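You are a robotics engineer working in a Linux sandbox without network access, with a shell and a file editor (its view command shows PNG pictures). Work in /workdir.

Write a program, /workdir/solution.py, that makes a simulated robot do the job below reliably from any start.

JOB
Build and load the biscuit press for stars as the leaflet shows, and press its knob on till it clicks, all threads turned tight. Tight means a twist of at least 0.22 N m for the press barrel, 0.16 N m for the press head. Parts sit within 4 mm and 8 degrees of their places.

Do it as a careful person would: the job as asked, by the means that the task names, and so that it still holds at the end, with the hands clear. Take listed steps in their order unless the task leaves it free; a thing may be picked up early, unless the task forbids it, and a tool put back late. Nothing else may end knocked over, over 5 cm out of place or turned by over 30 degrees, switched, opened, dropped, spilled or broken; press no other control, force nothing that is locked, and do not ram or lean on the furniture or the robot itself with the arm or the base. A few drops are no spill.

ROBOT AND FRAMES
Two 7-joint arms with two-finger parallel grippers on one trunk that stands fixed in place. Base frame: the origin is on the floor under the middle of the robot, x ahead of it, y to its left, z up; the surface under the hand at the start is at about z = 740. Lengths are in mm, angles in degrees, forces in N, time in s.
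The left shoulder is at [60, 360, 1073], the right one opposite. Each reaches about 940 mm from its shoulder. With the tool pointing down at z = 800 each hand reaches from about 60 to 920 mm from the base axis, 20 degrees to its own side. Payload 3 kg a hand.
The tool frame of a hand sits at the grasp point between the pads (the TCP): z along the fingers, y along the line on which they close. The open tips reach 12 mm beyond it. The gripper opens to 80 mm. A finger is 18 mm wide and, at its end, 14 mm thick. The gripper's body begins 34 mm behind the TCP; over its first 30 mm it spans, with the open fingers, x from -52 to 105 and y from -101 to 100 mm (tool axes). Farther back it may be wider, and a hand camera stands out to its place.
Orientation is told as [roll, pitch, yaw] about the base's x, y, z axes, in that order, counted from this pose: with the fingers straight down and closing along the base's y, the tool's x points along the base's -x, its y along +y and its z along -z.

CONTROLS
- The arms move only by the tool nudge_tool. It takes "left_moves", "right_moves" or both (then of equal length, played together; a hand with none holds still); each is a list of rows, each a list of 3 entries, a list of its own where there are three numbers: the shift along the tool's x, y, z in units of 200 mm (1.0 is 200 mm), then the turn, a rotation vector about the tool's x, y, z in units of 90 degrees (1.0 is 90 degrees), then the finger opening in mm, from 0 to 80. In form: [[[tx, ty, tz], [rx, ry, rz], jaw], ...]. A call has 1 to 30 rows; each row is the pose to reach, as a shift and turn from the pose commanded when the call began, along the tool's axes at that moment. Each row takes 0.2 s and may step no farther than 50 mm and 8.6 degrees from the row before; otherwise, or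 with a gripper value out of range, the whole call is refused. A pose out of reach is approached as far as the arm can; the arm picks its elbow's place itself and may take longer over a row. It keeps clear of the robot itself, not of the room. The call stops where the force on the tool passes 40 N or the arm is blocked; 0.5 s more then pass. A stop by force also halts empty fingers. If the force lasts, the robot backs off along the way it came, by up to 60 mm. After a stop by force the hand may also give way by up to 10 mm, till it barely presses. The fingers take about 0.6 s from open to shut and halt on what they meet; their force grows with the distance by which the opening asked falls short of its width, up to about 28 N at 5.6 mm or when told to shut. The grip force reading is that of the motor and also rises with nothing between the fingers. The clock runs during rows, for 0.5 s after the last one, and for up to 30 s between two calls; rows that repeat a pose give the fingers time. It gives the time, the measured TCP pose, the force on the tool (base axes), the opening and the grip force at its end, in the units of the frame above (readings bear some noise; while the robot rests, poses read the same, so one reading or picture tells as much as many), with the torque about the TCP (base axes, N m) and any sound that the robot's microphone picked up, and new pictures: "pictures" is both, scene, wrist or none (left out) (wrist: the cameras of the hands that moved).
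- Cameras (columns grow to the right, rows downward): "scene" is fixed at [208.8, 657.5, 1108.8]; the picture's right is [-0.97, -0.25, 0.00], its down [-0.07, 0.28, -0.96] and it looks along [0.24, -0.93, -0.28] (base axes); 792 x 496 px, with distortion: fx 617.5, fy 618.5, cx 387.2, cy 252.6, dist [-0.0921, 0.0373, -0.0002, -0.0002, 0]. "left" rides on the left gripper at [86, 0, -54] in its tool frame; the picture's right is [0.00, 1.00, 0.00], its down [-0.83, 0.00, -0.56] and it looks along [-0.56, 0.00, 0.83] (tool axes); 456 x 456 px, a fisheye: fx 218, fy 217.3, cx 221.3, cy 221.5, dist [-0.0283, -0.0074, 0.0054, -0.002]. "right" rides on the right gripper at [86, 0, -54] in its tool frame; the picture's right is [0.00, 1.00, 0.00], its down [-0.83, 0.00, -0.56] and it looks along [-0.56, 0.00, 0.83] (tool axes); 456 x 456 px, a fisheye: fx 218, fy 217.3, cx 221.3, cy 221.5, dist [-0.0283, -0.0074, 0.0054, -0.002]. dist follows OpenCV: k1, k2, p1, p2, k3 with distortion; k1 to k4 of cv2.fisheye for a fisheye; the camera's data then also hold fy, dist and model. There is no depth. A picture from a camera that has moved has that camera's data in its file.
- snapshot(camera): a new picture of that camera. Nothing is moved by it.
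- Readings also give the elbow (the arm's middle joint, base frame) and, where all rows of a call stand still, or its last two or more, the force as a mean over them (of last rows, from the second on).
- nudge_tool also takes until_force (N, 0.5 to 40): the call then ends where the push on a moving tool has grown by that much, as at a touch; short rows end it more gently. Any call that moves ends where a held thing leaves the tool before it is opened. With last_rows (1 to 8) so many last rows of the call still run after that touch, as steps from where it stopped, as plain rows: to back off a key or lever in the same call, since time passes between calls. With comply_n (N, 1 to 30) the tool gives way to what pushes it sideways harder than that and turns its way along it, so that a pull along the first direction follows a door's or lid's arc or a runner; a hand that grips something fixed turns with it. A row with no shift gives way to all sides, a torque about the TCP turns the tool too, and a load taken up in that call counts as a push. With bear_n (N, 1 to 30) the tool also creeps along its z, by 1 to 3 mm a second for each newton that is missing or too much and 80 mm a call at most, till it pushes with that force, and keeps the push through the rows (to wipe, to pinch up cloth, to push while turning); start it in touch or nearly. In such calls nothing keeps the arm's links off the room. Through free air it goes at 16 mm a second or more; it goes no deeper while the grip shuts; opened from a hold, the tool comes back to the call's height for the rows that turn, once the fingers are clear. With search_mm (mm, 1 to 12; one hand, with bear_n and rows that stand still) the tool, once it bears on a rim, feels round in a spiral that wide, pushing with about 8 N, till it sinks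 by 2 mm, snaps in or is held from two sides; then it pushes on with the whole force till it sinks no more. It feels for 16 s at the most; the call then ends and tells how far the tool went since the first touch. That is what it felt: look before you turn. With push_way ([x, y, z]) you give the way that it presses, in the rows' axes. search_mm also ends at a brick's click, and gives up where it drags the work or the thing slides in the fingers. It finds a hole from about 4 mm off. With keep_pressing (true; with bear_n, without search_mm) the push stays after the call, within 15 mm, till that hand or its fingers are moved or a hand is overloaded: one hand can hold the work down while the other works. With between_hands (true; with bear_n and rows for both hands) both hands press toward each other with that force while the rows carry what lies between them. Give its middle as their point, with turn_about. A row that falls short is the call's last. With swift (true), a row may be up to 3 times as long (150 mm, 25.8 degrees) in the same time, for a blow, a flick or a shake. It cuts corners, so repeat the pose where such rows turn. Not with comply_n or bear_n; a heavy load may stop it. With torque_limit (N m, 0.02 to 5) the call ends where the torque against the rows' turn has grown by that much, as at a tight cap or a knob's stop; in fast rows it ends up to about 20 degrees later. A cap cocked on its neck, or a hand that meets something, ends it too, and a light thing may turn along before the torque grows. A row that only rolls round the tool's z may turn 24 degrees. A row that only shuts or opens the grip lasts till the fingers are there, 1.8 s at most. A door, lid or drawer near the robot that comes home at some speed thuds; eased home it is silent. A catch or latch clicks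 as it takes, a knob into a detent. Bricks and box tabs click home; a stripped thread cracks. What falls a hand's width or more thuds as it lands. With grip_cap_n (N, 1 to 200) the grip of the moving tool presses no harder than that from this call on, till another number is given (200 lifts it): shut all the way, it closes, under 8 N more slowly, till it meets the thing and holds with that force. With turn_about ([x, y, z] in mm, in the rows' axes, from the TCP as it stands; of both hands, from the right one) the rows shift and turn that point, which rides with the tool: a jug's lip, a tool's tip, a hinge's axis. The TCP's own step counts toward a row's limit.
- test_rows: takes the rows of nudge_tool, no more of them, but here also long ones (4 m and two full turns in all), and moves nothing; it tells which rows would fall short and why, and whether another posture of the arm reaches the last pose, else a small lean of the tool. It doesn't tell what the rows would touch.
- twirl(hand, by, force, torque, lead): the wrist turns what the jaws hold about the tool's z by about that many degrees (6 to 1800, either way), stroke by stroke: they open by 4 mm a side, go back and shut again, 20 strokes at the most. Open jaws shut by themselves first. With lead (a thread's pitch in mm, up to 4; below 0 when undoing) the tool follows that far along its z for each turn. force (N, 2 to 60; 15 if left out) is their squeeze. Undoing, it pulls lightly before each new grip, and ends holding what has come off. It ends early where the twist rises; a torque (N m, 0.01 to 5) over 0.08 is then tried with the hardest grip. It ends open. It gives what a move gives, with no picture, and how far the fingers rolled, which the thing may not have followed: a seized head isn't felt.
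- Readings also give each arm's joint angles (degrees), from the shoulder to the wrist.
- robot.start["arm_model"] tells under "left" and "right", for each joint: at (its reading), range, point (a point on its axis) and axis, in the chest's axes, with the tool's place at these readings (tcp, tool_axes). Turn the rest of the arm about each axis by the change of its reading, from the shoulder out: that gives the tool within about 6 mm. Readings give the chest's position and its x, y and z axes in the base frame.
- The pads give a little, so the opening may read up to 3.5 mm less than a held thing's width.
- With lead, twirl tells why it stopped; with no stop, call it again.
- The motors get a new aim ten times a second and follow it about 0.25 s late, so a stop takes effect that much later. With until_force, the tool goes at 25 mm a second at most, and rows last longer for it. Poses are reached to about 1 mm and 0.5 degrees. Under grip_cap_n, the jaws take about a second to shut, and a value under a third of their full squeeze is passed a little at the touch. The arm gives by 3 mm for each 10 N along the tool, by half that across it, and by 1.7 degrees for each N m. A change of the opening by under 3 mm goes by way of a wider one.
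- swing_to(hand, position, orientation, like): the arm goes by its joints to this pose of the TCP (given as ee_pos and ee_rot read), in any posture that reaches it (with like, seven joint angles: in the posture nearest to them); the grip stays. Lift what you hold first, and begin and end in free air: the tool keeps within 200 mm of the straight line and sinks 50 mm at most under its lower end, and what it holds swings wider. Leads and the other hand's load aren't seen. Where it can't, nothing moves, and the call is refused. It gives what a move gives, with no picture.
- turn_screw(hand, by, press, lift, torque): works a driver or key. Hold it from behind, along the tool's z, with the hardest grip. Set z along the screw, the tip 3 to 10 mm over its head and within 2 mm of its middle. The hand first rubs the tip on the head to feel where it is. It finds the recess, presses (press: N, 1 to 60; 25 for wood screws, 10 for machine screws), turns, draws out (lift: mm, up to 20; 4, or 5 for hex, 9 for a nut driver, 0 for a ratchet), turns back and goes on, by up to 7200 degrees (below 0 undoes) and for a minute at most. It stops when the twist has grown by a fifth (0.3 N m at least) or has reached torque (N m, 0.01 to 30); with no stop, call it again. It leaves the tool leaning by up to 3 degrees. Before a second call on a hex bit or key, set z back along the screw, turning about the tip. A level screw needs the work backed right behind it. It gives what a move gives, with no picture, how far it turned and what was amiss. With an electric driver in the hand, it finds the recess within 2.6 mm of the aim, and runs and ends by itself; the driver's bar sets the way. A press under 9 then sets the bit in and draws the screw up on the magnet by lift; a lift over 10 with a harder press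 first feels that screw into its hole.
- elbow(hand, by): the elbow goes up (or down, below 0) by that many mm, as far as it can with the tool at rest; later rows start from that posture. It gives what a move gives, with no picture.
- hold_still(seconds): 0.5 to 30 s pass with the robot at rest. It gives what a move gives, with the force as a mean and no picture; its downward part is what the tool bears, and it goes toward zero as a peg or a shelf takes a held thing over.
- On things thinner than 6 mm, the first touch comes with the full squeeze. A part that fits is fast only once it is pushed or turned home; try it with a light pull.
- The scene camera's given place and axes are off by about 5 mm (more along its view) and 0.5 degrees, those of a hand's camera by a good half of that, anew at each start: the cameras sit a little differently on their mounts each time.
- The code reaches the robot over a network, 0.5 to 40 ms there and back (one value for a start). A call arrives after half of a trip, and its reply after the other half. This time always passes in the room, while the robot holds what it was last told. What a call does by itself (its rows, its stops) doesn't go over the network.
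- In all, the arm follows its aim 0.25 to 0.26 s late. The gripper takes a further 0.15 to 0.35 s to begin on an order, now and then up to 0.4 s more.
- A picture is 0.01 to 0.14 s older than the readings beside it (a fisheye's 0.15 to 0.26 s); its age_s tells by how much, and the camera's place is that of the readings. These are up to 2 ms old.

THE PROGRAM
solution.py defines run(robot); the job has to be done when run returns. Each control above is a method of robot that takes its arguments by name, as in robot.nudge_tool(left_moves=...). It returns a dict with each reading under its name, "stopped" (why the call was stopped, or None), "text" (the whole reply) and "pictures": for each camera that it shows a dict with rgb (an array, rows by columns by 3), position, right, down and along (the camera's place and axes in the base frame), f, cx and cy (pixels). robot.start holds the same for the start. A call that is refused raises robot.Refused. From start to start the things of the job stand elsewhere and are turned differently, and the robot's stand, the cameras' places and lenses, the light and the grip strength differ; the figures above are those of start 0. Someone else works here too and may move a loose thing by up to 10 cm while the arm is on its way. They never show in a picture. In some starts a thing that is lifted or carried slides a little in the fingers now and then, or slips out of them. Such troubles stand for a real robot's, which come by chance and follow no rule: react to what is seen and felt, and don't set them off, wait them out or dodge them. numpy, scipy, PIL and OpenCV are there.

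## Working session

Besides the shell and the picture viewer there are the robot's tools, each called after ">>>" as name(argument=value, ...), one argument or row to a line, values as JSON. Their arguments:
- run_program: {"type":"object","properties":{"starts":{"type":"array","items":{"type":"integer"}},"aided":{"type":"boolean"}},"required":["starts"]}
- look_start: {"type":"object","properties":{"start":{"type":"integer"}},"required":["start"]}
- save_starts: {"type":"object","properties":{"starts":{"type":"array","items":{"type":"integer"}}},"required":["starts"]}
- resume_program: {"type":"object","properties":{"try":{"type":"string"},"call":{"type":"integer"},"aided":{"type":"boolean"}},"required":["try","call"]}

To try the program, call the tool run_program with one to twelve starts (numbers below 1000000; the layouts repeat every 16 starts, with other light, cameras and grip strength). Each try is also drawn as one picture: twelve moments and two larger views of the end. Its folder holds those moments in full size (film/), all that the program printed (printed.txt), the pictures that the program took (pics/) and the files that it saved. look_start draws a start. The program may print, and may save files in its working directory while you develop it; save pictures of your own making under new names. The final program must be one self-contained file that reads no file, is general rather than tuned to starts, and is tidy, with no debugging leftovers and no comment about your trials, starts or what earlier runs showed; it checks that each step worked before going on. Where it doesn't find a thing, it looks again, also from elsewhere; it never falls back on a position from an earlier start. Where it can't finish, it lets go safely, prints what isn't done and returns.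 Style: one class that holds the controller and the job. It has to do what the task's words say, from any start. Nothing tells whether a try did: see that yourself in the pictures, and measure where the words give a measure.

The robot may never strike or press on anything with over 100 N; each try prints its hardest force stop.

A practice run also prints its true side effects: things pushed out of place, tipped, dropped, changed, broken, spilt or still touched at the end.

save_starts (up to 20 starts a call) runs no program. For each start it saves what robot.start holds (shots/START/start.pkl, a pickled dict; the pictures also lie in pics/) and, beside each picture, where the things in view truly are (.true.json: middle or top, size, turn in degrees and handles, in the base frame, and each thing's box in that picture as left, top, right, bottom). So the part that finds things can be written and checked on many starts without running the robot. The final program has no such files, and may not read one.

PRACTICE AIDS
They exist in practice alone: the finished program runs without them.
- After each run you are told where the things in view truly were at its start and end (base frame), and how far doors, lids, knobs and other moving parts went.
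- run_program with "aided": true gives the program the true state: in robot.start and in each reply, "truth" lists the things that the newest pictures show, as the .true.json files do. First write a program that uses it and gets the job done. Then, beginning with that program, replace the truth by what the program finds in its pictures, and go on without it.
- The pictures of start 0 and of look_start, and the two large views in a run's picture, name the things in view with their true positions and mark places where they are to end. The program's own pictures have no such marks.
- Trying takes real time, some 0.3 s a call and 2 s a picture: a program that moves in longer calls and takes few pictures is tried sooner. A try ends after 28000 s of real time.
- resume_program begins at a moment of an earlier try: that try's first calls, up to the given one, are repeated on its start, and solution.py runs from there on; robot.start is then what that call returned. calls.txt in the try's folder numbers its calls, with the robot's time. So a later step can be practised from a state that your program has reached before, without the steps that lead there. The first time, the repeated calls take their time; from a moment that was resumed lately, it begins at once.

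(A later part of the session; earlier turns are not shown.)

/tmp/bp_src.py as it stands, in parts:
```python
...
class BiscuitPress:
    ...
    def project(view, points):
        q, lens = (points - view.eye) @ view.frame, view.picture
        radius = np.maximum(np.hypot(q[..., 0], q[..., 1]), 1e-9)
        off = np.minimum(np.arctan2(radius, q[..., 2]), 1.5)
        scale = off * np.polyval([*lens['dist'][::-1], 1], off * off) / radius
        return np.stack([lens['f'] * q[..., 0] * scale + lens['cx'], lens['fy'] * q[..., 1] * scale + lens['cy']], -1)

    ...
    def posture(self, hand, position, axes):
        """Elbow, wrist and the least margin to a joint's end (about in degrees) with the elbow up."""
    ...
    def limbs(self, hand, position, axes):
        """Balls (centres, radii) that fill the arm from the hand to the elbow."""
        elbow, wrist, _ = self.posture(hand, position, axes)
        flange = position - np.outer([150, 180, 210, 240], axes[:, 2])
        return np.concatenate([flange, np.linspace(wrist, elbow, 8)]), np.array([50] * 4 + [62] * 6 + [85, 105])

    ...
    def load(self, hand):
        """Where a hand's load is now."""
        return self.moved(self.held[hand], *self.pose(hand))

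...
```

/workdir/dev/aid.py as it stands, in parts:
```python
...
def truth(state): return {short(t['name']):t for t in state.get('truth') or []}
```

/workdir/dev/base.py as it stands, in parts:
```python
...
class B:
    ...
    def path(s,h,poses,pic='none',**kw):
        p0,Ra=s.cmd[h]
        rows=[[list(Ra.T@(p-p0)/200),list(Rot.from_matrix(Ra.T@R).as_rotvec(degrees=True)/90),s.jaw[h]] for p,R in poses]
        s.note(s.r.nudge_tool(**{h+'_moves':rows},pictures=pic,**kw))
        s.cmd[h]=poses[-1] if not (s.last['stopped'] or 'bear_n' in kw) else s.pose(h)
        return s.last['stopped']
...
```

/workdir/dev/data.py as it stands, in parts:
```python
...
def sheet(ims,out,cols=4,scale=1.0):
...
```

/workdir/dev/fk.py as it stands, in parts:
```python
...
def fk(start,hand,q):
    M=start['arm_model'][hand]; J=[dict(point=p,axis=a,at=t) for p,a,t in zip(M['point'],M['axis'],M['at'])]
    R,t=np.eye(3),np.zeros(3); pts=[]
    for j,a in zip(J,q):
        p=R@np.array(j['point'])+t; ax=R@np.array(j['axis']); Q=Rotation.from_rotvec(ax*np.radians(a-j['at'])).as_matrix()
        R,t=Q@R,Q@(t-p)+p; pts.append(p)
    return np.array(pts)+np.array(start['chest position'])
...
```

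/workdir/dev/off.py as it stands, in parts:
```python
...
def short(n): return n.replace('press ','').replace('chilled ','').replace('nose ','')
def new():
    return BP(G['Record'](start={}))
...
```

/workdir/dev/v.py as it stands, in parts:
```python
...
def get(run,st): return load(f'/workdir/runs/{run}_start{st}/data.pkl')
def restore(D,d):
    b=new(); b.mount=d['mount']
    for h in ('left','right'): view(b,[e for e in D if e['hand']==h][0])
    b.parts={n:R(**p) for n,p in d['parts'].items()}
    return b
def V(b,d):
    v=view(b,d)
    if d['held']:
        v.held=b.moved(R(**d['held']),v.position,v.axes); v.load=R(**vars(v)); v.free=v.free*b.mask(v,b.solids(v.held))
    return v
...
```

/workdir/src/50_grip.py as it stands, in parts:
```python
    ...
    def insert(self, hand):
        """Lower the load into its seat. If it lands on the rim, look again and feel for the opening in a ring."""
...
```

```bash
cd /workdir; grep -n "" runs/034_start103/log.txt | sed -n '/add HEAD/,$p' | cut -c1-150 | head -75
```

```text
96: 350   638 add HEAD
97: 355   646   locate head [ 522.6 -316.8  762.5] m0.70 [-0.4 -0.8 -0.5] t1/0
98: 355   646   plan_pick right c68 az190 slant45 w80
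99: 363   679   grasp right c68 az190 slant45 w80 w56.5
100:       slid [-0.6  0.4  0.1] 0.52
101: 367   688   check_load load [-0.6 -1.1 -0.5] t0/0
102:       sight body [-0.1  0.6  0. ] 0.48
103: 367   688   hover right c24 az240 slant45 w70 press [-0.6 -0.1  0. ] t0/0
104: 369   693   lower foot 193.9 aim err [1.5 0.5] F[ 1.1 -0.6  0.2] M[-2.  4. -1.]
105: 377   709   lower foot 112.5 aim err [-0.3  0.5] F[ 0.8 -0.6 -0.9] M[2. 3. 2.]
106:       sight head [-1.3 -0.4 -0. ] 0.26
107:       on top [1.6 0.3] -1.4 1 0.59
108: 385   720   inspect head True press [-1.8 -0.5  0. ] t0/0 truth ([588.0, -119.0, 865.0], 0)
109: 385   720 screw_head 
110: 397   739   grasp left c20 az-85 slant88 w80 w48.9
111: 407   752   grasp  w56.4
112: 409   760   stroke 175->50 went 125 z875.7 F[3.5 0.9 4.8] Mz 0.10 -0.08
113: 419   780   stroke 175->50 went 125 z872.9 F[5.2 0.6 5.4] Mz 0.04 -0.07
114: 430   800   stroke 175->50 went 125 z871.9 F[ 5.5  0.7 12.4] Mz 0.18 -0.18
115: 439   819   stroke 175->50 went 125 z870.6 F[ 5.8 -0.7  9. ] Mz 0.04 -0.06
116: 450   839   stroke 175->50 went 125 z870.0 F[4.2 3.  6.4] Mz 0.10 -0.12
117: 459   858   stroke 175->50 went 125 z868.9 F[ 2.9 -0.2  7.1] Mz 0.11 -0.12
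118: 470   878   stroke 174->50 went 125 z867.5 F[2.9 1.5 4.5] Mz 0.06 -0.06
119: 477   895   stroke 175->50 went 125 z867.3 F[4.1 1.8 6.7] Mz 0.07 -0.07
120:Trying again: the head does not get tight
121: 481   901 screw_head 
122:       sight head [-0.6 -2.   0. ] 0.54
123:       on top [-0.2 -0.3] -1.2 1 0.6
124: 500   939   grasp left c22 az-85 slant88 w80 w48.6
125: 509   952   grasp  w57.3
126: 513   961   stroke 175->49 went 125 z867.5 F[ 3.5  1.1 12.1] Mz 0.16 -0.17
127: 520   978   stroke 175->49 went 125 z866.3 F[ 1.6  0.3 11. ] Mz 0.11 0.02
128: 529   997   stroke 175->49 went 125 z863.6 F[ 2.1 -0.7  1.1] Mz 0.00 0.00
129: 541  1018   stroke 175->49 went 125 z864.8 F[0.3 0.8 7.2] Mz 0.08 -0.03
130: 552  1039   stroke 175->49 went 125 z863.6 F[3.5 1.4 7.7] Mz 0.09 -0.14
131: 561  1058   stroke 174->49 went 125 z861.9 F[1.6 3.6 8.4] Mz 0.05 -0.06
132: 569  1077   stroke 174->49 went 125 z861.8 F[ 1.8  2.5 12.5] Mz 0.10 -0.14
133: 578  1096   stroke 174->49 went 125 z861.3 F[-0.3  0.5  7.5] Mz 0.07 -0.07
134: 589  1116   stroke 175->49 went 125 z860.5 F[0.3 2.2 8.2] Mz 0.01 -0.01
135:Trying again: the head does not get tight
136: 593  1122 screw_head 
137:       sight head [1.4 0.5 0. ] 0.25
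138:       on top [-1.8 -1.4] -0.8 2 0.59
139: 614  1162   grasp left c22 az-85 slant88 w80 w48.8
140: 619  1172   grasp  w57.2
141: 622  1180   stroke 180->49 went 130 z868.1 F[ 1.7  3.5 10. ] Mz -0.11 0.12
142: 631  1200   stroke 179->49 went 130 z866.9 F[-0.6  1.2  7.1] Mz -0.05 0.04
143: 640  1219   stroke 180->49 went 130 z866.5 F[0.6 1.  6.4] Mz 0.01 0.02
144: 648  1237   stroke 180->49 went 130 z864.8 F[ 1.   2.  11.6] Mz 0.05 -0.15
145: 654  1250   stroke 179->49 went 38 z864.2 F[ 0.2 -0.4  0.8] Mz 0.00 -0.03
146: 655  1251   stroke 142->140 went 1 z864.2 F[-0.6  0.2  0.9] Mz 0.02 -0.03
147: 656  1252   stroke 140->139 went 2 z864.2 F[-1.4 -0.6 -0.2] Mz 0.02 0.04
148: 657  1253   stroke 138->137 went 1 z864.3 F[0.1 0.2 1. ] Mz 0.00 -0.04
149: 658  1254   stroke 137->136 went 1 z864.3 F[-0.2 -0.9  0.6] Mz 0.00 -0.02
150: 659  1255   stroke 136->134 went 2 z864.2 F[-0.6 -0.1  0.1] Mz 0.03 0.00
151: 660  1256   stroke 134->133 went 1 z864.2 F[-0.1  0.4  0.3] Mz -0.03 0.01
152: 661  1257   stroke 133->131 went 1 z864.2 F[-0.7  0.2 -0.5] Mz 0.01 -0.01
153: 662  1258   stroke 131->130 went 2 z864.3 F[-1.1  0.5 -0.4] Mz 0.00 0.01
154: 664  1263   stroke 129->49 went 80 z864.1 F[-0.3  2.2  2.4] Mz 0.03 -0.04
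155: 672  1281   stroke 179->49 went 130 z863.4 F[0.8 1.  9.6] Mz 0.07 -0.07
156: 680  1299   stroke 179->49 went 130 z861.8 F[-1.6 -3.   9.8] Mz 0.11 -0.11
157: 690  1318   stroke 179->49 went 130 z860.0 F[-0.8 -1.3  9.7] Mz 0.06 -0.13
158:Trying again: the head does not get tight
159: 694  1324 screw_head 
160:       sight head [ 1.2 -0.6  0. ] 0.26
161:       on top [-1.9 -0.3] -0.7 3 0.59
162: 715  1362   grasp left c22 az-85 slant88 w80 w48.8
163: 726  1377   grasp  w57.4
164: 729  1386   stroke 179->49 went 130 z866.9 F[4.6 1.4 5.7] Mz 0.12 -0.12
165: 740  1406   stroke 180->49 went 96 z867.9 F[ 1.3 -0.9  1. ] Mz 0.03 0.03
166: 741  1407   stroke 84->82 went 2 z867.9 F[-0.3  0.   1.1] Mz 0.00 -0.01
167: 742  1408   stroke 82->80 went 1 z867.9 F[-0.4 -0.2  2.7] Mz 0.01 0.03
168: 743  1408   stroke 81->79 went 2 z867.9 F[-0.4 -1.5  0.5] Mz 0.00 -0.03
169: 744  1409   stroke 79->77 went 1 z867.9 F[-0.5 -0.5  1.1] Mz 0.00 -0.01
170: 745  1410   stroke 77->76 went 1 z867.9 F[-0.4 -0.2  0.1] Mz 0.02 0.01
```

```bash
cd /workdir; for s in 101 99 109 110; do echo == $s; sed -n '/screw_head/,/tighten/p' runs/034_start$s/log.txt | grep -v "^ *slid" | cut -c1-120 | tail -9; done
```

```text
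== 101
 656  1251   stroke 158->63 went 95 z869.8 F[3.5 2.2 3.5] Mz 0.00 -0.03
 662  1264   stroke 158->63 went 56 z868.3 F[0.6 0.7 0.3] Mz -0.08 0.06
 663  1265   stroke 102->100 went 1 z868.3 F[0.4 0.4 0.9] Mz 0.28 -0.27
 664  1266   stroke 101->100 went 1 z868.3 F[ 0.4 -0.6 -0.3] Mz 0.27 -0.24
 665  1267   stroke 100->98 went 2 z868.3 F[0.4 0.4 1.8] Mz 0.21 -0.24
 666  1268   stroke 98->97 went 2 z868.3 F[2.  0.3 0. ] Mz 0.29 -0.31
 667  1269   stroke 97->95 went 1 z868.3 F[ 1.  -0.4  0.8] Mz 0.24 -0.27
 668  1270   stroke 95->94 went 2 z868.5 F[1.8 0.9 0.2] Mz 0.24 -0.33
 668  1270   tighten turned 731
== 99
 714  1426   stroke 165->65 went 8 z869.4 F[-0.3 -0.4  0.6] Mz -0.12 0.12
 715  1427   stroke 157->156 went 1 z869.4 F[0.3 0.7 0.8] Mz 0.19 -0.19
 716  1428   stroke 156->155 went 2 z869.4 F[ 2.1  1.4 -0.2] Mz 0.18 -0.20
 717  1428   stroke 155->153 went 1 z869.2 F[0.4 1.1 0.1] Mz 0.23 -0.28
 718  1429   stroke 153->152 went 1 z869.2 F[ 1.6  1.4 -0.7] Mz 0.26 -0.22
 719  1430   stroke 152->150 went 1 z869.2 F[2.4 1.8 0.4] Mz 0.27 -0.29
 720  1431   stroke 150->149 went 1 z869.2 F[ 1.8  0.2 -0.8] Mz 0.23 -0.28
 721  1432   stroke 149->148 went 2 z869.2 F[2.1 0.2 0.1] Mz 0.31 -0.31
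 721  1432   tighten turned 718
== 109
 645  1148   stroke 176->66 went 110 z868.7 F[-2.4  0.3  7.4] Mz 0.04 0.01
 654  1163   stroke 176->66 went 47 z868.7 F[-0.5 -0.4  2.2] Mz -0.24 0.16
 655  1164   stroke 129->127 went 1 z868.3 F[ 0.5 -0.3 -0.4] Mz 0.14 -0.15
 656  1165   stroke 128->126 went 1 z868.4 F[-2.  -2.5 -0.1] Mz 0.29 -0.26
 657  1166   stroke 127->125 went 1 z868.4 F[-1.9 -1.6  0.8] Mz 0.25 -0.25
 658  1167   stroke 125->124 went 2 z868.4 F[ 0.1  1.1 -0.1] Mz 0.27 -0.26
 659  1168   stroke 123->122 went 1 z868.3 F[-0.3 -0.3  0.4] Mz 0.30 -0.28
 660  1169   stroke 122->121 went 1 z868.3 F[ 0.8 -0.3  0.1] Mz 0.29 -0.30
 660  1169   tighten turned 715
== 110
 611  1139   stroke 73->71 went 0 z866.5 F[-1.1 -0.1  0. ] Mz 0.10 -0.09
 612  1140   stroke 72->71 went 1 z866.4 F[1.3 1.1 0.2] Mz 0.14 -0.18
 613  1141   stroke 71->69 went 2 z866.4 F[ 0.7 -0.7  0.7] Mz 0.26 -0.27
 614  1142   stroke 69->67 went 1 z866.4 F[ 1.5 -0.4  2.3] Mz 0.26 -0.27
 619  1150   stroke 170->168 went 1 z866.3 F[0.  0.  3.2] Mz 0.28 -0.21
 620  1151   stroke 169->167 went 1 z866.3 F[0.4 2.3 2.9] Mz 0.31 -0.29
 621  1152   stroke 168->166 went 1 z866.3 F[-0.1 -0.1  3.2] Mz 0.33 -0.27
 622  1153   stroke 166->165 went 1 z866.3 F[-0.7 -1.5  3.4] Mz 0.49 -0.46
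 622  1153   tighten turned 737
```

```bash
cd /workdir; for s in 034_start103 033_start4 034_start101 034_start96 034_start97 034_start107; do echo == $s; sed -n '/add BARREL/,/add GREEN/p' runs/$s/log.txt | grep -v "^ *slid\|sight\|plan_pick\|hover\|check_load" | grep -v "stroke.*went [0-3] " | cut -c1-130; done
```

```text
== 034_start103
  95   175 add BARREL
  99   181   locate barrel [ 414.1 -230.9  794.5] m0.56 [-0.9 -0.9 -0.5] t0/0
 108   204   grasp right c10 az200 slant15 w72 w49.3
   DROP barrel [651.7 -89.6 852.9]
Trying again: the barrel was let fall
 114   213 add BARREL
 122   224   locate barrel [614.6 -76.5 782.2] m0.61 [-0.4 -0.5  0.2] t69/110
 130   250   grasp left c19 az60 slant-15 w72 w49.6
 137   265   lower foot 28.9 aim err [ 1.1 -0.7] F[-1.1 -0.3 -0.3] M[1. 3. 1.]
 143   271   lower foot 20.5 aim err [1.5 0.1] F[-0.2 -0.5  0.8] M[-7.  0.  1.]
       on top [-1.3 -0.3] 5.2 3 0.49
 152   286   inspect barrel True press [-2.8  0.5  0. ] t0/1 truth ([592.0, -121.0, 815.0], 179)
 152   286 screw_barrel 
 158   297   grasp  w49.0
 161   303   stroke 314->184 went 130 z857.8 F[ 0.3 -0.4  6.7] Mz -0.01 -0.01
 172   320   stroke 314->184 went 130 z856.4 F[ 1.9 -1.9 10.3] Mz 0.02 -0.01
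 181   336   stroke 314->184 went 130 z856.1 F[ 1.5 -2.5 10.3] Mz -0.05 -0.01
 194   355   stroke 314->184 went 130 z854.6 F[-1.2  0.2  8.7] Mz -0.05 0.02
 204   371   stroke 314->184 went 130 z853.8 F[2.5 1.1 5.7] Mz 0.02 -0.01
 213   387   stroke 314->184 went 130 z852.7 F[ 2.  -1.2  8.9] Mz 0.05 0.00
 214   388   workplace [ 589.2 -120.5  802. ]
 228   413   grasp left c10 az-85 slant75 w80 w56.8
 232   417   tighten turned 5
 236   426 set_down 
       on top [-0.7  0. ] -1.1 2 0.49
 248   445 add GREEN DOUGH
== 033_start4
  93   179 add BARREL
  97   186   locate barrel [435.  -87.1 764. ] m0.55 [-1.  -0.1 -1. ] t90/90
 109   210   grasp right c40 az100 slant-45 w72 w48.9
 116   227   lower foot 29.1 aim err [-0.7  0.9] F[ 1.   1.  -0.2] M[ 1.  1. -2.]
 122   233   lower foot 20.3 aim err [-0.3  0.1] F[0.3 0.5 0.3] M[-1. -2. -2.]
       on top [-0.9 -0.3] 4.9 3 0.26
 130   244   inspect barrel True press [-1.6 -1.1  0. ] t0/0 truth ([700.0, 30.0, 815.0], 180)
 130   244 screw_barrel 
 138   258   grasp  w49.0
 142   264   stroke 321->191 went 130 z858.0 F[-1.2 -0.8  9.8] Mz -0.04 -0.02
 152   281   stroke 321->191 went 130 z856.6 F[ 2.8 -0.3  8.7] Mz -0.01 -0.02
 161   297   stroke 321->191 went 130 z855.0 F[ 0.7 -0.8  7. ] Mz 0.01 0.02
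 174   316   stroke 321->191 went 130 z854.5 F[1.6 1.3 9. ] Mz 0.01 0.02
 184   333   stroke 321->191 went 130 z853.1 F[ 1.5  0.4 10.3] Mz 0.02 0.01
 194   349   stroke 321->191 went 130 z852.5 F[ 1.7 -0.7  6.9] Mz 0.01 0.03
 195   350   workplace [698.4  28.9 802. ]
 212   379   grasp left c6 az-75 slant75 w80 w57.6
 217   384   tighten turned 7
 222   394 set_down 
       on top [-0.8  0. ] -0.5 2 0.31
 233   413 add GREEN DOUGH
== 034_start101
  91   175 add BARREL
  95   180   locate barrel [ 581.  -121.8  804.6] m0.36 [-0.   1.2 -0.4] t1/0
 104   198   grasp right c7 az200 slant0 w72 w49.4
   DROP barrel [623.8 -56.  862.3]
Trying again: the barrel was let fall
 110   207 add BARREL
 118   218   locate barrel [ 585.6 -112.8  804.4] m0.39 [-0.4  1.2 -0.6] t1/0
 125   237   grasp right c7 az210 slant0 w72 w49.3
 130   247   lower foot 27.3 aim err [-0.4 -0. ] F[ 0.6 -0.1 -0.9] M[ 5. -2.  0.]
 136   253   lower foot 20.4 aim err [ 0.4 -0.3] F[ 0.6  0.3 -1.1] M[-3.  1.  0.]
       on top [-1.3 -0.4] 5.5 2 0.46
 143   261   inspect barrel True press [-1. -0.  0.] t0/0 truth ([628.0, 8.0, 815.0], 0)
 143   261 screw_barrel 
 155   277   grasp  w49.3
 159   283   stroke 323->193 went 130 z857.9 F[ 2.3 -0.1  7.6] Mz 0.04 0.00
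 168   299   stroke 323->193 went 130 z856.9 F[ 1.3 -1.6  8.1] Mz 0.04 -0.02
 180   317   stroke 323->193 went 130 z856.2 F[ 1.2 -2.   8.4] Mz 0.03 0.03
 189   333   stroke 323->193 went 130 z854.1 F[0.6 0.8 8.1] Mz -0.01 0.00
 197   348   stroke 323->193 went 130 z852.8 F[ 2.5 -0.5  9.2] Mz 0.05 0.01
 209   366   stroke 323->193 went 130 z852.7 F[ 1.6 -1.4  8.6] Mz 0.09 0.00
 210   367   workplace [627.   8. 802.]
 230   398   grasp left c4 az-85 slant75 w80 w57.0
 234   401   tighten turned 5
 238   410 set_down 
       on top [-0.7 -0.3] -0.5 2 0.49
 250   429 add GREEN DOUGH
== 034_start96
 120   211 add BARREL
 126   223   locate barrel [ 629.4 -391.9  794.5] m0.65 [ 1.4  0.1 -0.5] t0/0
 136   242   grasp right c7 az180 slant0 w72 w49.1
   DROP barrel [ 622.4 -204.8  873.8]
Trying again: the barrel was let fall
 142   252 add BARREL
 150   262   locate barrel [ 650.8 -347.5  766. ] m0.64 [ 0.8 -0.5  1. ] t91/90
 161   283   grasp right c35 az130 slant-45 w72 w49.2
 169   302   lower foot 30.2 aim err [ 0.4 -1.1] F[ 0.4  0.4 -1.1] M[-1.  2.  2.]
 175   307   lower foot 21.6 aim err [ 0.1 -0.1] F[0.4 0.3 0.3] M[-7.  2. -2.]
       on top [-1.1 -1. ] 5.7 2 0.43
 183   318   inspect barrel True press [ 1.1 -0.4  0. ] t0/0 truth ([561.0, -16.0, 815.0], 0)
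 183   318 screw_barrel 
 194   334   grasp  w49.4
 197   339   stroke 324->194 went 130 z858.7 F[0.6 2.7 8. ] Mz 0.01 0.01
 208   356   stroke 324->194 went 130 z856.5 F[-1.2 -2.9 10.3] Mz 0.08 0.01
 217   372   stroke 324->194 went 130 z855.0 F[-1.5 -2.1 11.3] Mz 0.07 -0.01
 229   390   stroke 324->194 went 130 z854.0 F[ 0.2 -1.5  8.6] Mz 0.01 0.02
 239   407   stroke 324->194 went 130 z853.9 F[0.5 0.8 6.9] Mz -0.01 0.02
 252   425   stroke 324->194 went 130 z852.5 F[0.  1.4 9.4] Mz 0.02 0.00
 253   426   workplace [562.1 -16.4 802. ]
 273   455   grasp left c4 az-85 slant75 w80 w57.1
 288   470   tighten turned 22
 292   479 set_down 
       on top [-0.5 -0.8] -0.5 2 0.43
 304   497 add GREEN DOUGH
== 034_start97
  95   166 add BARREL
  99   172   locate barrel [ 606.2 -140.8  804.4] m0.43 [ 0.2  1.2 -0.6] t1/0
 109   191   grasp right c7 az200 slant0 w72 w49.4
   DROP barrel [610.1 -24.5 858.4]
Trying again: the barrel was let fall
 115   199 add BARREL
 123   209   locate barrel [ 607.5 -111.1  804.3] m0.47 [ 0.5  0.9 -0.7] t1/0
 132   228   grasp right c7 az200 slant0 w72 w48.8
 137   238   lower foot 30.6 aim err [-0.1 -2.5] F[ 0.1 -0.9 -0.1] M[-1. -2. -1.]
 143   243   lower foot 20.2 aim err [ 0.1 -0.4] F[0.5 0.1 0.6] M[2. 1. 0.]
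       on top [-1.  -1.2] 5.6 3 0.52
 150   251   inspect barrel True press [-0.8  0.6  0. ] t0/0 truth ([552.0, 17.0, 815.0], 0)
 150   251 screw_barrel 
 159   264   grasp  w49.8
 163   270   stroke 328->198 went 130 z857.6 F[-1.7  1.2 10.8] Mz 0.01 0.02
 175   288   stroke 328->198 went 130 z857.1 F[0.3 1.7 8.8] Mz -0.01 0.02
 187   306   stroke 328->198 went 130 z855.7 F[ 1.2 -0.7  7.5] Mz -0.02 0.00
 197   322   stroke 328->198 went 130 z854.5 F[1.4 0.2 7.2] Mz -0.03 0.05
 209   340   stroke 328->198 went 130 z853.8 F[ 1.6 -1.1  7.8] Mz -0.01 -0.03
 220   357   stroke 328->198 went 130 z851.6 F[0.6 0.3 7. ] Mz -0.04 -0.04
 221   358   workplace [551.2  17.6 802. ]
 235   382   grasp left c4 az-85 slant75 w80 w57.0
 240   386   tighten turned 6
 244   395 set_down 
       on top [-0.7 -0.5] -0.6 2 0.53
 256   414 add GREEN DOUGH
== 034_start107
  86   166 add BARREL
  91   173   locate barrel [ 778.5 -353.1  794.7] m0.62 [-0.5 -0.1 -0.3] t1/0
 100   189   grasp right c7 az180 slant0 w72 w50.2
   DROP barrel [ 731.2 -137.4  875.9]
Trying again: the barrel was let fall
 106   198 add BARREL
 114   210   locate barrel [ 811.4 -206.3  766. ] m0.51 [-0.6 -0.3  1. ] t91/90
 127   232   grasp right c77 az10 slant90 w72 w49.2
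 135   251   lower foot 29.7 aim err [-0.5 -0.1] F[-0.8 -0.1 -1.2] M[ 1. -2.  0.]
 141   257   lower foot 20.9 aim err [1.1 0.5] F[ 0.3 -0.6  0.3] M[ 4.  0. -2.]
       on top [-1.3 -0.9] 5.7 2 0.47
 151   275   inspect barrel True press [-1.1  0.3  0. ] t0/0 truth ([626.0, 46.0, 815.0], 0)
 151   275 screw_barrel 
 160   288   grasp  w49.5
 163   294   stroke 326->196 went 130 z858.7 F[1.6 0.1 7.4] Mz 0.00 0.01
 172   310   stroke 326->196 went 130 z856.1 F[ 2.9 -1.2  7.3] Mz 0.00 0.03
 182   325   stroke 326->196 went 130 z856.0 F[ 1.7 -0.8  6.3] Mz 0.00 0.00
 191   341   stroke 326->196 went 130 z855.1 F[ 1.8 -1.4  9. ] Mz 0.00 0.00
 200   357   stroke 326->196 went 130 z853.6 F[2.3 1.1 8.5] Mz 0.06 0.04
 209   373   stroke 326->196 went 130 z852.8 F[ 1.2 -1.5  7.9] Mz 0.09 0.02
 210   373   workplace [624.9  46.3 802. ]
 229   401   grasp left c4 az-85 slant75 w80 w57.8
 233   405   tighten turned 5
 237   414 set_down 
       on top [-0.6 -0.4] -0.7 1 0.48
 249   432 add GREEN DOUGH
```

```bash
cd /workdir; for s in 96:PISTON 97:KNOB 111:BARREL 107:HEAD 110:PISTON; do echo == $s; sed -n "/add ${s#*:}/,\$p" runs/034_start${s%:*}/log.txt | grep -v "^ *slid\|hover\|check_load\|lower\|^$" | cut -c1-170 | head -38; done
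```

```text
== 96:PISTON
 393   676 add PISTON
 398   683   locate piston [ 427.8 -402.9  798.8] m0.56 [0.8 0.1 0.8] t0/0
 398   683   plan_pick right c14 az170 slant15 w34
 408   710   grasp right c14 az170 slant15 w34 w10.8
   !! 410 heard: thud
   DROP piston [556.9 -97.9 955. ]
Trying again: the piston was let fall
 414   722 add PISTON
 422   733   locate piston [610.1 -77.5 752.8] m0.58 [ 1.1 -0.5 -0.2] t102/102
 422   733   plan_pick none
 422   733 rearrange 
 422   733   plan_pick none
 426   754   locate knob [ 602.2 -173.9  755.4] m0.54 [1.2 0.1 0.4] t1/0
 426   754   plan_pick right c33 az140 slant15 w58
 435   796   grasp right c33 az140 slant15 w58 w34.5
 436   797 set_down 
 449   821   locate piston [610.  -77.6 753.2] m0.54 [ 1.  -0.6  0.2] t102/102
 449   821   plan_pick none
 449   821 rearrange 
 449   821   plan_pick none
 453   843   locate knob [440.5 -20.4 754.7] m0.51 [ 1.5 -0.4 -0.3] t3/0
 453   843   plan_pick right c28 az210 slant15 w58
 459   881   grasp right c28 az210 slant15 w58 w34.5
 460   882 set_down 
 472   902   locate piston [610.1 -77.6 753. ] m0.58 [ 1.1 -0.6  0. ] t102/102
 472   902   plan_pick none
 472   902 rearrange 
 472   902   plan_pick none
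 476   924   locate knob [439.5 -20.5 755.1] m0.50 [ 1.5 -0.5  0.1] t4/0
 476   924   plan_pick right c28 az210 slant15 w58
 486   964   grasp right c28 az210 slant15 w58 w34.6
 487   966 set_down 
 500   986   locate piston [610.2 -77.3 753.4] m0.56 [ 1.2 -0.3  0.4] t102/102
 500   986   plan_pick none
 500   986 rearrange 
 500   986   plan_pick none
 504  1009   locate knob [440.5 -20.3 755. ] m0.47 [ 1.5 -0.3 -0. ] t3/0
 504  1009   plan_pick right c27 az210 slant15 w58
== 97:KNOB
 537   983 add KNOB
 541   988   locate knob [656.5 -45.  755.3] m0.48 [-0.5  1.   0.3] t1/0
 541   988   plan_pick right c27 az200 slant0 w58
 551  1019   grasp right c27 az200 slant0 w58 w34.8
   !! 553 heard: thud
   DROP knob [655.9 -43.4 934.8]
Trying again: the knob was let fall
 557  1028 add KNOB
 565  1038   locate knob [722.9 -37.4 755.9] m0.42 [-1.1  0.6  0.9] t179/180
 565  1038   plan_pick none
 565  1038 rearrange 
 565  1038   plan_pick right c346 az80 slant180 w58
 575  1074   grasp right c346 az80 slant180 w58 w35.3
 576  1075 set_down 
 593  1112   locate knob [463.4  -0.9 755.5] m0.35 [-0.6  1.1  0.5] t179/180
 593  1112   plan_pick none
 593  1112 rearrange 
 593  1112   plan_pick right c359 az190 slant165 w58
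 602  1153   grasp right c359 az190 slant165 w58 w34.7
 603  1154 set_down 
 618  1185   locate knob [469.4  -2.7 755.3] m0.38 [-0.6  1.3  0.3] t178/180
 618  1185   plan_pick none
 618  1185 rearrange 
 618  1185   plan_pick right c362 az220 slant165 w58
Trying again: the knob is no longer where it was
 621  1220 add KNOB
 629  1231   locate knob [414.   20.7 755. ] m0.39 [-0.   1.7 -0. ] t179/180
 629  1231   plan_pick none
 629  1231 rearrange 
 629  1231   plan_pick right c344 az130 slant165 w58
 640  1276   grasp right c344 az130 slant165 w58 w34.5
 641  1277 set_down 
 656  1306   locate knob [467.1   4.8 755.6] m0.34 [0.1 0.8 0.6] t179/180
 656  1306   plan_pick none
 656  1306 rearrange 
 656  1306   plan_pick right c365 az270 slant165 w58
Trying again: the fingers met something on the way to the knob
 663  1348 add KNOB
== 111:BARREL
  93   176 add BARREL
  98   183   locate barrel [ 588.6 -477.5  793.9] m0.66 [-0.4 -0.5 -1.1] t0/0
  98   183   plan_pick right c6 az170 slant0 w72
 108   200   grasp right c6 az170 slant0 w72 w49.9
   DROP barrel [ 575.7 -440.   875.9]
Trying again: the barrel was let fall
 114   208 add BARREL
 122   219   locate barrel [ 588.  -477.8  794. ] m0.65 [-1.  -0.8 -1. ] t1/0
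 122   219   plan_pick right c6 az170 slant0 w72
 128   234   grasp right c6 az170 slant0 w72 w49.7
   !! 130 heard: thud
   !! 130 stopped in row 8 (right hand): the held thing left the tool; the commanded pose is now the measured one
   !! 130 short right 209 25 [ 543.7 -302.   919.6] [-0.2, -0.3, 10.5] [-5.4, 3.6, 12.0, 139.6, -1.4, 36.6, -2.8] stopped in row 8 (right hand): the held thing left the t
Trying again: the barrel slipped out of the fingers
 132   240 add BARREL
 144   257   locate barrel [ 758.3 -290.4  764.9] m0.55 [-0.7 -0.4 -0.1] t90/90
 144   257   plan_pick none
 144   257 rearrange 
 144   257   plan_pick none
 148   272   locate head [ 549.3 -360.5  762.5] m0.71 [-0.7 -0.5 -0.5] t1/0
 148   272   plan_pick right c51 az180 slant15 w80
 153   295   grasp right c51 az180 slant15 w80 w57.0
 154   296 set_down 
   DROP head [ 543.5 -284.8  818. ]
Trying again: the head was let fall
 159   304 add BARREL
 163   309   locate barrel [ 758.4 -290.7  764.8] m0.54 [-0.6 -0.7 -0.2] t90/90
 163   309   plan_pick none
 163   309 rearrange 
 163   309   plan_pick none
 167   324   locate knob [ 640.9 -100.2  754.9] m0.52 [-1.1 -0.2 -0.1] t1/0
 167   324   plan_pick right c20 az210 slant0 w58
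 177   365   grasp right c20 az210 slant0 w58 w35.1
 178   367 set_down 
 189   385   locate barrel [ 758.3 -290.7  764.9] m0.56 [-0.7 -0.7 -0.1] t90/90
 189   385   plan_pick none
 189   385 rearrange 
 189   385   plan_pick none
== 107:HEAD
 408   749 add HEAD
 412   755   locate head [ 695.5 -226.3  762.9] m0.71 [-0.5 -0.3 -0.1] t1/0
 412   755   plan_pick right c72 az260 slant45 w80
 423   783   grasp right c72 az260 slant45 w80 w57.3
   DROP head [598.6  60.3 992.7]
Trying again: the head was let fall
 429   794 add HEAD
       sight head [ 1.1 -0.4 -0. ] 0.1
 438   807   locate body [624.6  45.9 801.3] m0.48 [-0.4 -0.1 -0.7] t0/0
       sight head [0.7 0.  0. ] 0.11
 446   818   locate body [624.7  45.9 801.5] m0.50 [-0.2 -0.1 -0.5] t0/0
       sight head [ 0.5 -0.3 -0. ] 0.09
 454   830   locate body [624.5  45.7 801.5] m0.51 [-0.3 -0.3 -0.5] t0/0
Trying again: the press does not stand as it should
 455   834 add HEAD
       sight head [ 0.1 -0.3 -0. ] 0.09
 463   843   locate body [624.4  45.9 801.7] m0.51 [-0.6 -0.1 -0.3] t0/0
       sight head [ 1.3 -0.4  0. ] 0.11
 471   855   locate body [624.6  45.9 801.4] m0.49 [-0.2 -0.  -0.6] t0/0
       sight head [ 0.9 -0.2  0. ] 0.11
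 479   866   locate body [624.5  45.7 801.8] m0.50 [-0.3 -0.3 -0.2] t0/0
Trying again: the press does not stand as it should
 480   870 add HEAD
       sight head [0.9 0.1 0. ] 0.1
 488   879   locate body [624.6  45.7 801.7] m0.49 [-0.2 -0.2 -0.3] t0/0
       sight head [0.8 0.2 0. ] 0.09
 496   891   locate body [624.3  45.8 802. ] m0.50 [-0.6 -0.2 -0. ] t0/0
       sight head [0.9 0.1 0. ] 0.1
 504   903   locate body [624.6  46.  801.5] m0.49 [-0.2  0.1 -0.5] t0/0
Trying again: the press does not stand as it should
 505   907 add HEAD
       sight head [ 1.1 -0.2  0. ] 0.1
 513   917   locate body [624.7  45.9 801.5] m0.50 [-0.2 -0.1 -0.5] t0/0
       sight head [-0.1 -0.6 -0. ] 0.11
 521   928   locate body [624.5  45.9 801.6] m0.50 [-0.3 -0.1 -0.4] t0/0
       sight head [0.5 0.1 0. ] 0.1
 529   940   locate body [624.6  45.9 801.2] m0.50 [-0.3 -0.1 -0.8] t0/0
Trying again: the press does not stand as it should
== 110:PISTON
 347   632 add PISTON
 354   645   locate piston [485.7 -56.7 787.3] m0.56 [ 0.7  1.3 -0.7] t1/0
 354   645   plan_pick right c11 az210 slant0 w34
 363   668   grasp right c11 az210 slant0 w34 w10.6
   !! 365 heard: thud
   DROP piston [551.1 -19.5 942.3]
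Trying again: the piston was let fall
 369   677 add PISTON
       sight body [ 1.5 -0.4 -0. ] 0.5
       inside 0.01 32
 375   684   inspect piston False press [0.3 1.1 0. ] t0/0 truth ([583.0, -83.0, 753.0], 102)
 383   696   locate piston [584.6 -81.5 750.5] m0.58 [ 1.6  1.5 -2.5] t102/102
 383   696   plan_pick right c68 az300 slant90 w34
 390   714   grasp right c68 az300 slant90 w34 w10.5
       sight body [-0.1 -1.3  0. ] 0.52
       sight body [-0.1  1.2 -0. ] 0.45
       inside 0.92 32
 410   751   inspect piston True press [0.2 1.  0. ] t0/0 truth ([582.0, 0.0, 882.0], 0)
 410   751 add HEAD
 415   759   locate head [ 332.8 -291.6  751.4] m0.58 [ 0.8  1.4 -1.6] t0/0
 415   759   plan_pick left c74 az350 slant45 w80
   !! 420 short left 113 33 [ 304.8 -218.   882.7] [21.9, 31.1, -152.0] [36.3, 31.8, 39.1, 115.7, -80.5, 50.8, -28.3] None
   !! 421 short left 114 33 [ 305.  -217.9  882.8] [22.0, 31.0, -152.0] [36.3, 31.7, 39.1, 115.7, -80.5, 50.8, -28.3] None
Trying again: the left arm fell short
   !! 422 short left 48 0 [ 303.8 -218.   884. ] [22.0, 31.0, -152.0] [36.3, 31.6, 39.2, 115.8, -80.3, 50.8, -28.3] None
 422   788 add HEAD
 429   802   locate head [ 333.  -291.6  751.6] m0.61 [ 1.   1.4 -1.4] t1/0
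 429   802   plan_pick left c96 az350 slant45 w80
   !! 435 short left 133 32 [ 304.5 -217.6  905.7] [22.1, 31.1, -152.6] [38.7, 27.4, 36.2, 116.7, -76.3, 48.5, -31.3] None
   !! 436 short left 133 32 [ 304.6 -217.6  905.8] [22.1, 31.1, -152.5] [38.6, 27.4, 36.2, 116.7, -76.3, 48.5, -31.3] None
Trying again: the left arm fell short
   !! 437 short left 49 0 [ 303.5 -217.7  906.7] [22.1, 31.1, -152.5] [38.7, 27.2, 36.3, 116.8, -76.1, 48.6, -31.3] None
 437   832 add HEAD
 460   872   locate head [ 332.8 -291.7  751.7] m0.60 [ 0.8  1.3 -1.3] t1/0
 460   872   plan_pick right c99 az190 slant45 w80
 470   899   grasp right c99 az190 slant45 w80 w56.4
       sight body [-0.1 -0.1  0. ] 0.51
       sight head [ 0.2  4.7 -0. ] 0.52
```

```bash
cd /workdir; python3 - <<'E'
import sys; sys.path.insert(0,'/workdir/dev')
from v import *
ims=[]
for st,n,name in ((96,422,'piston'),(111,144,'barrel'),(97,565,'knob'),(108,0,'star disc'),(106,0,'star disc'),(109,0,'star disc')):
    D=get('034',st)
    if not n:
        print(st,' '.join('%d:%s'%(d['n'],d['tag'].split('/')[-1][:4]) for d in D[18:45]))
        n=[d['n'] for d in D if d['tag'].endswith('locate') and name in {short(t['name']) for t in d['truth']} and d['n']>76][3]
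    d=[d for d in D if d['n']==n][0]; ims.append(np.clip(d['pic']['rgb']*1.3,0,255).astype(np.uint8)); print(st,n,[ (t['centre'],t['tilt']) for t in d['truth'] if short(t['name'])==name])
sheet(ims,'/tmp/o.png',3)
E
for s in 108 106 109; do sed -n "/add STAR/,/add BARREL/p" runs/034_start$s/log.txt | cut -c1-150 | head -32; done
```

```text
96 422 [([609.0, -77.0, 753.0], 102)]
111 144 [([759.0, -290.0, 765.0], 90)]
97 565 [([724.0, -38.0, 755.0], 180)]
108 55:loca 57:loca 61:gras 77:loca 79:loca 84:loca 86:loca 88:gras 104:insp 106:insp 108:insp 110:loca 112:loca 116:surv 118:surv 120:surv 122:surv 126:surv 128:surv 131:surv 133:surv 135:loca 137:loca 139:loca 141:loca 145:surv 147:surv
108 86 [([608.0, 72.0, 743.0], 0)]
106 60:loca 62:loca 67:gras 83:insp 85:insp 87:insp 89:loca 91:loca 94:surv 96:surv 98:surv 100:surv 104:surv 106:surv 108:surv 110:surv 112:loca 114:loca 116:loca 118:loca 121:surv 123:surv 125:surv 127:surv 132:surv 134:surv 136:surv
106 114 [([720.0, -74.0, 762.0], 55)]
109 56:loca 58:loca 63:gras 79:loca 81:loca 83:loca 85:loca 90:gras 99:loca 101:loca 106:gras 114:loca 116:loca 121:gras 135:insp 137:insp 139:insp 141:loca 143:loca 145:loca 147:loca 150:gras 161:chec 174:insp 176:insp 178:insp 180:loca
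109 85 [([432.0, 116.0, 753.0], 0)]
  50    96 add STAR DISC
  57   119   locate star disc [440.2 264.4 760.4] m0.72 [ 0.2  1.4 -0.6] t1/0
  57   119   plan_pick right c49 az230 slant0 w71
  69   140   grasp right c49 az230 slant0 w71 w47.9
   DROP star disc [640.9  33.7 816.1]
Trying again: the star disc was let fall
  75   151 add STAR DISC
  86   168   locate star disc [607.2  73.1 743.7] m0.51 [-0.8  1.1  0.7] t5/0
  86   168   plan_pick left c62 az100 slant0 w71
  95   185   grasp left c62 az100 slant0 w71 w47.4
   !! 97 stopped in row 4 (left hand): the held thing left the tool; the commanded pose is now the measured one
   !! 97 short left 61 11 [620.3  20.1 808.3] [-0.3, 0.3, -71.2] [15.6, 40.9, 16.7, 101.7, -16.9, 40.3, -29.7] stopped in row 4 (left hand): the held 
Trying again: the star disc slipped out of the fingers
  99   191 add STAR DISC
       sight ring [ 0.5 -1.4  0. ] 0.28
       inside 0.00 12
 108   206   inspect star disc False press [ 1.2 -1.4  0. ] t0/0 truth ([618.0, 30.0, 762.0], 54)
 112   211 survey 
 141   255 survey 
Giving up: the star disc is nowhere to be seen
Not done: put the star disc on, put the barrel on, screw the barrel tight, put the green dough on, put the pink dough on, put the piston on, put the h
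DONE
  54    99 add STAR DISC
  62   121   locate star disc [492.9  98.1 761.2] m0.70 [-0.1 -0.9  0.2] t1/0
  62   121   plan_pick right c61 az230 slant0 w71
  75   142   grasp right c61 az230 slant0 w71 w47.5
   DROP star disc [737.  -80.5 796.9]
Trying again: the star disc was let fall
  81   153 add STAR DISC
       sight ring [0.4 0.6 0. ] 0.49
       inside 0.01 12
  87   160   inspect star disc False press [-0.8  0.7  0. ] t0/0 truth ([720.0, -74.0, 762.0], 55)
  91   165 survey 
 118   207 survey 
Giving up: the star disc is nowhere to be seen
Not done: put the star disc on, put the barrel on, screw the barrel tight, put the green dough on, put the pink dough on, put the piston on, put the h
DONE
  51    93 add STAR DISC
  58   113   locate star disc [399.6 158.4 760.2] m0.67 [-0.4  0.4 -0.8] t2/0
  58   113   plan_pick right c51 az240 slant0 w71
  68   132   grasp right c51 az240 slant0 w71 w47.5
   DROP star disc [461.8  94.2 814.5]
Trying again: the star disc was let fall
  74   141 add STAR DISC
  85   158   locate star disc [432.1 116.6 752.3] m0.57 [ 0.1  0.6 -0.7] t1/0
  85   158   plan_pick right c71 az240 slant0 w71
Trying again: the fingers met something on the way to the star disc
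  94   178 add STAR DISC
 101   190   locate star disc [432.1 116.7 752. ] m0.58 [ 0.1  0.7 -1. ] t1/0
 101   190   plan_pick right c72 az210 slant0 w71
Trying again: the fingers met something on the way to the star disc
 109   210 add STAR DISC
 116   222   locate star disc [432.4 116.9 752.1] m0.59 [ 0.4  0.9 -0.9] t1/0
 116   222   plan_pick right c73 az180 slant0 w71
 129   243   grasp right c73 az180 slant0 w71 w47.9
   !! 131 stopped in row 8 (right hand): the held thing left the tool; the commanded pose is now the measured one
   !! 131 short right 4 0 [585.4 -22.3 804.1] [-0.2, 0.2, -30.0] [29.5, 35.9, 3.2, 109.6, -3.1, 34.9, 64.6] stopped in row 8 (right hand): the held th
Trying again: the star disc slipped out of the fingers
 133   250 add STAR DISC
       sight ring [ 1.9 -0.3  0. ] 0.33
       inside 0.00 0
 139   259   inspect star disc False press [ 2.1 -0.1  0. ] t0/0 truth ([583.0, -52.0, 743.0], 0)
 147   268   locate star disc [583.8 -53.2 743.5] m0.49 [ 0.8 -1.2  0.5] t1/0
 147   268   plan_pick right c64 az130 slant0 w71
 157   286   grasp right c64 az130 slant0 w71 w47.4
       slid [ 1.8 -0.9 -0.8] 0.36
 161   293   check_load load [ 0.5 -0.3  1.1] t1/0
       sight ring [-1.2 -0.5  0. ] 0.41
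 161   293   hover right c31 az220 slant-0 w61 press [ 0.9 -0.6  0. ] t0/0
```

View /tmp/o.png

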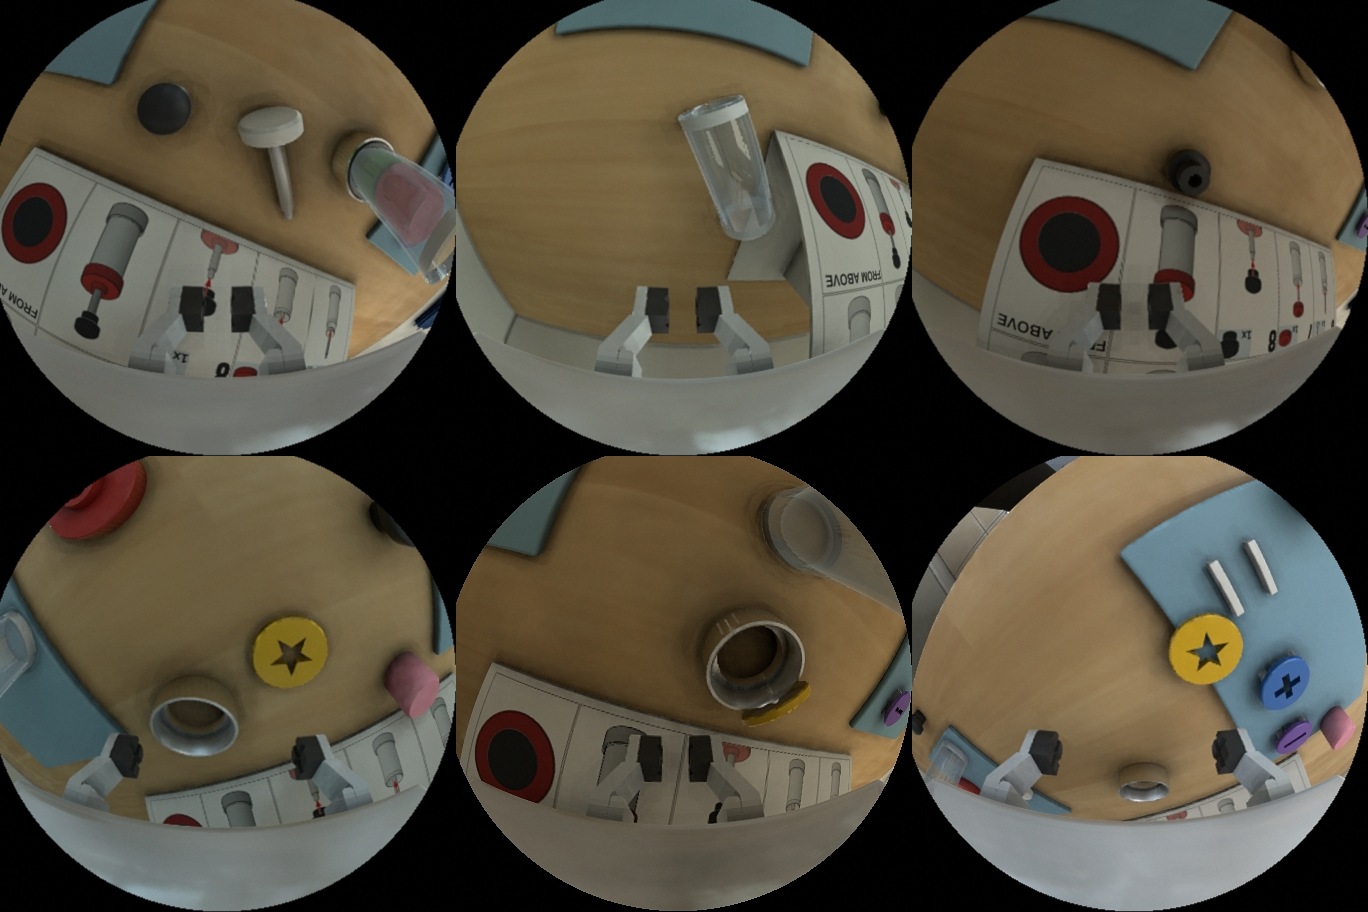

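```bash
cd /workdir; python3 - <<'E'
import sys; sys.path.insert(0,'/workdir/dev')
from fk import *
from v import *
b=new(); s=pickle.load(open('/workdir/shots/14/start.pkl','rb'))
for p,r,q in (([304.8,-218.,882.7],[21.9,31.1,-152.0],[36.3,31.8,39.1,115.7,-80.5,50.8,-28.3]),([304.5,-217.6,905.7],[22.1,31.1,-152.6],[38.7,27.4,36.2,116.7,-76.3,48.5,-31.3])):
    print(fk(s,'left',q)); print(b.posture('left',np.array(p),ori(*r))); print(b.limbs('left',np.array(p),ori(*r))[0])
ims=[]
for run,st,ns in (('034',111,(144,163)),('034',96,(148,150)),('034',107,(112,114)),('033',4,(95,97)),('034',103,(120,122))):
    D=get(run,st)
    for d in D:
        if d['n'] in ns or (d['tag'].endswith('grasp') and 0<d['n']-ns[1]<10):
            bb=restore(D,d); v=V(bb,d); c=bb.project(v,np.array(v.truth['barrel']['centre'])); size=200; sc=1.7
            M=np.array([[sc,0,(size/2-c[0])*sc],[0,sc,(size/2-c[1])*sc]]); im=cv2.warpAffine(np.clip(d['pic']['rgb']*1.4,0,255).astype(np.uint8),M,(340,340),flags=cv2.INTER_CUBIC)
            cv2.putText(im,f'{st} {d["n"]}',(3,12),0,.45,(255,255,0)); ims.append(im)
sheet(ims[:12],'/tmp/o.png',4)
E
ls runs/034_start110/film | head -20; sed -n "/add BARREL/,\$p" runs/034_start102/log.txt | cut -c1-150 | head; grep -B6 -A3 "no clear way" runs/034_start110/log.txt | cut -c1-150
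```

```text
[[  60.   360.1 1073. ]
 [  60.   360.1 1073. ]
 [ 194.1  261.6 1341.6]
 [ 207.2  187.4 1307.8]
 [ 228.5 -127.  1073.3]
 [ 228.5 -127.  1073.3]
 [ 244.8 -207.4  961.7]]
(array([ 127.4,  161.2, 1323.7]), array([ 223.6, -122.8, 1069.6]), np.float64(56.398880541272106))
[[ 215.1 -202.4 1001.9]
 [ 197.1 -199.2 1025.7]
 [ 179.2 -196.1 1049.5]
 [ 161.2 -193.  1073.4]
 [ 223.6 -122.8 1069.6]
 [ 209.9  -82.2 1105.9]
 [ 196.1  -41.7 1142.2]
 [ 182.4   -1.1 1178.5]
 [ 168.6   39.5 1214.8]
 [ 154.9   80.  1251.1]
 [ 141.1  120.6 1287.4]
 [ 127.4  161.2 1323.7]]
[[  60.   360.1 1073. ]
 [  60.   360.1 1073. ]
 [ 173.4  269.2 1353.5]
 [ 189.1  194.2 1322.9]
 [ 225.8 -122.9 1094. ]
 [ 225.8 -122.9 1094. ]
 [ 244.3 -206.5  985.1]]
(array([ 123. ,  173.2, 1333.9]), array([ 221.5, -118.6, 1089.8]), np.float64(57.266579611023445))
[[ 214.8 -200.5 1024.7]
 [ 196.9 -197.1 1048.5]
 [ 178.9 -193.7 1072.3]
 [ 161.  -190.3 1096.1]
 [ 221.5 -118.6 1089.8]
 [ 207.4  -76.9 1124.7]
 [ 193.3  -35.2 1159.6]
 [ 179.3    6.4 1194.4]
 [ 165.2   48.1 1229.3]
 [ 151.1   89.8 1264.2]
 [ 137.1  131.5 1299. ]
 [ 123.   173.2 1333.9]]
00_0s.png
01_45s.png
02_92s.png
03_142s.png
04_199s.png
05_311s.png
06_432s.png
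07_666s.png
08_785s.png
09_936s.png
10_1151s.png
11_1307s.png
  91   181 add BARREL
  98   194   locate barrel [460.1  -8.8 794.1] m0.58 [ 1.1  0.2 -0.9] t0/0
  98   194   plan_pick right c6 az220 slant0 w72
 108   211   grasp right c6 az220 slant0 w72 w49.0
   !! 112 heard: thud, thud
   DROP barrel [479.6  45.4 869. ]
Trying again: the barrel was let fall
 114   220 add BARREL
       sight ring [1.1 1.6 0. ] 0.49
       on top [-1.1  1.1] 6.0 4 0.1
 189   347   stroke 335->205 went 130 z855.1 F[ 1.5 -1.5  7.5] Mz 0.01 0.00
 199   364   stroke 335->205 went 130 z853.1 F[ 0.3 -0.8  9.8] Mz 0.00 0.01
 211   382   stroke 335->205 went 130 z853.0 F[0.3 1.4 9.4] Mz -0.03 0.00
 212   383   workplace [350.7 -72.8 802. ]
       slid [ 2.5 -0.7  1.3] 0.38
 216   392   check_load load [ 1.2 -0.5 -1.4] t0/0
Trying again: the left arm has no clear way
 218   394 set_down 
       slid [-2.6  0.7 -0.3] 0.34
 221   403   check_load load [ 0.6  1.  -0.7] t0/1
```

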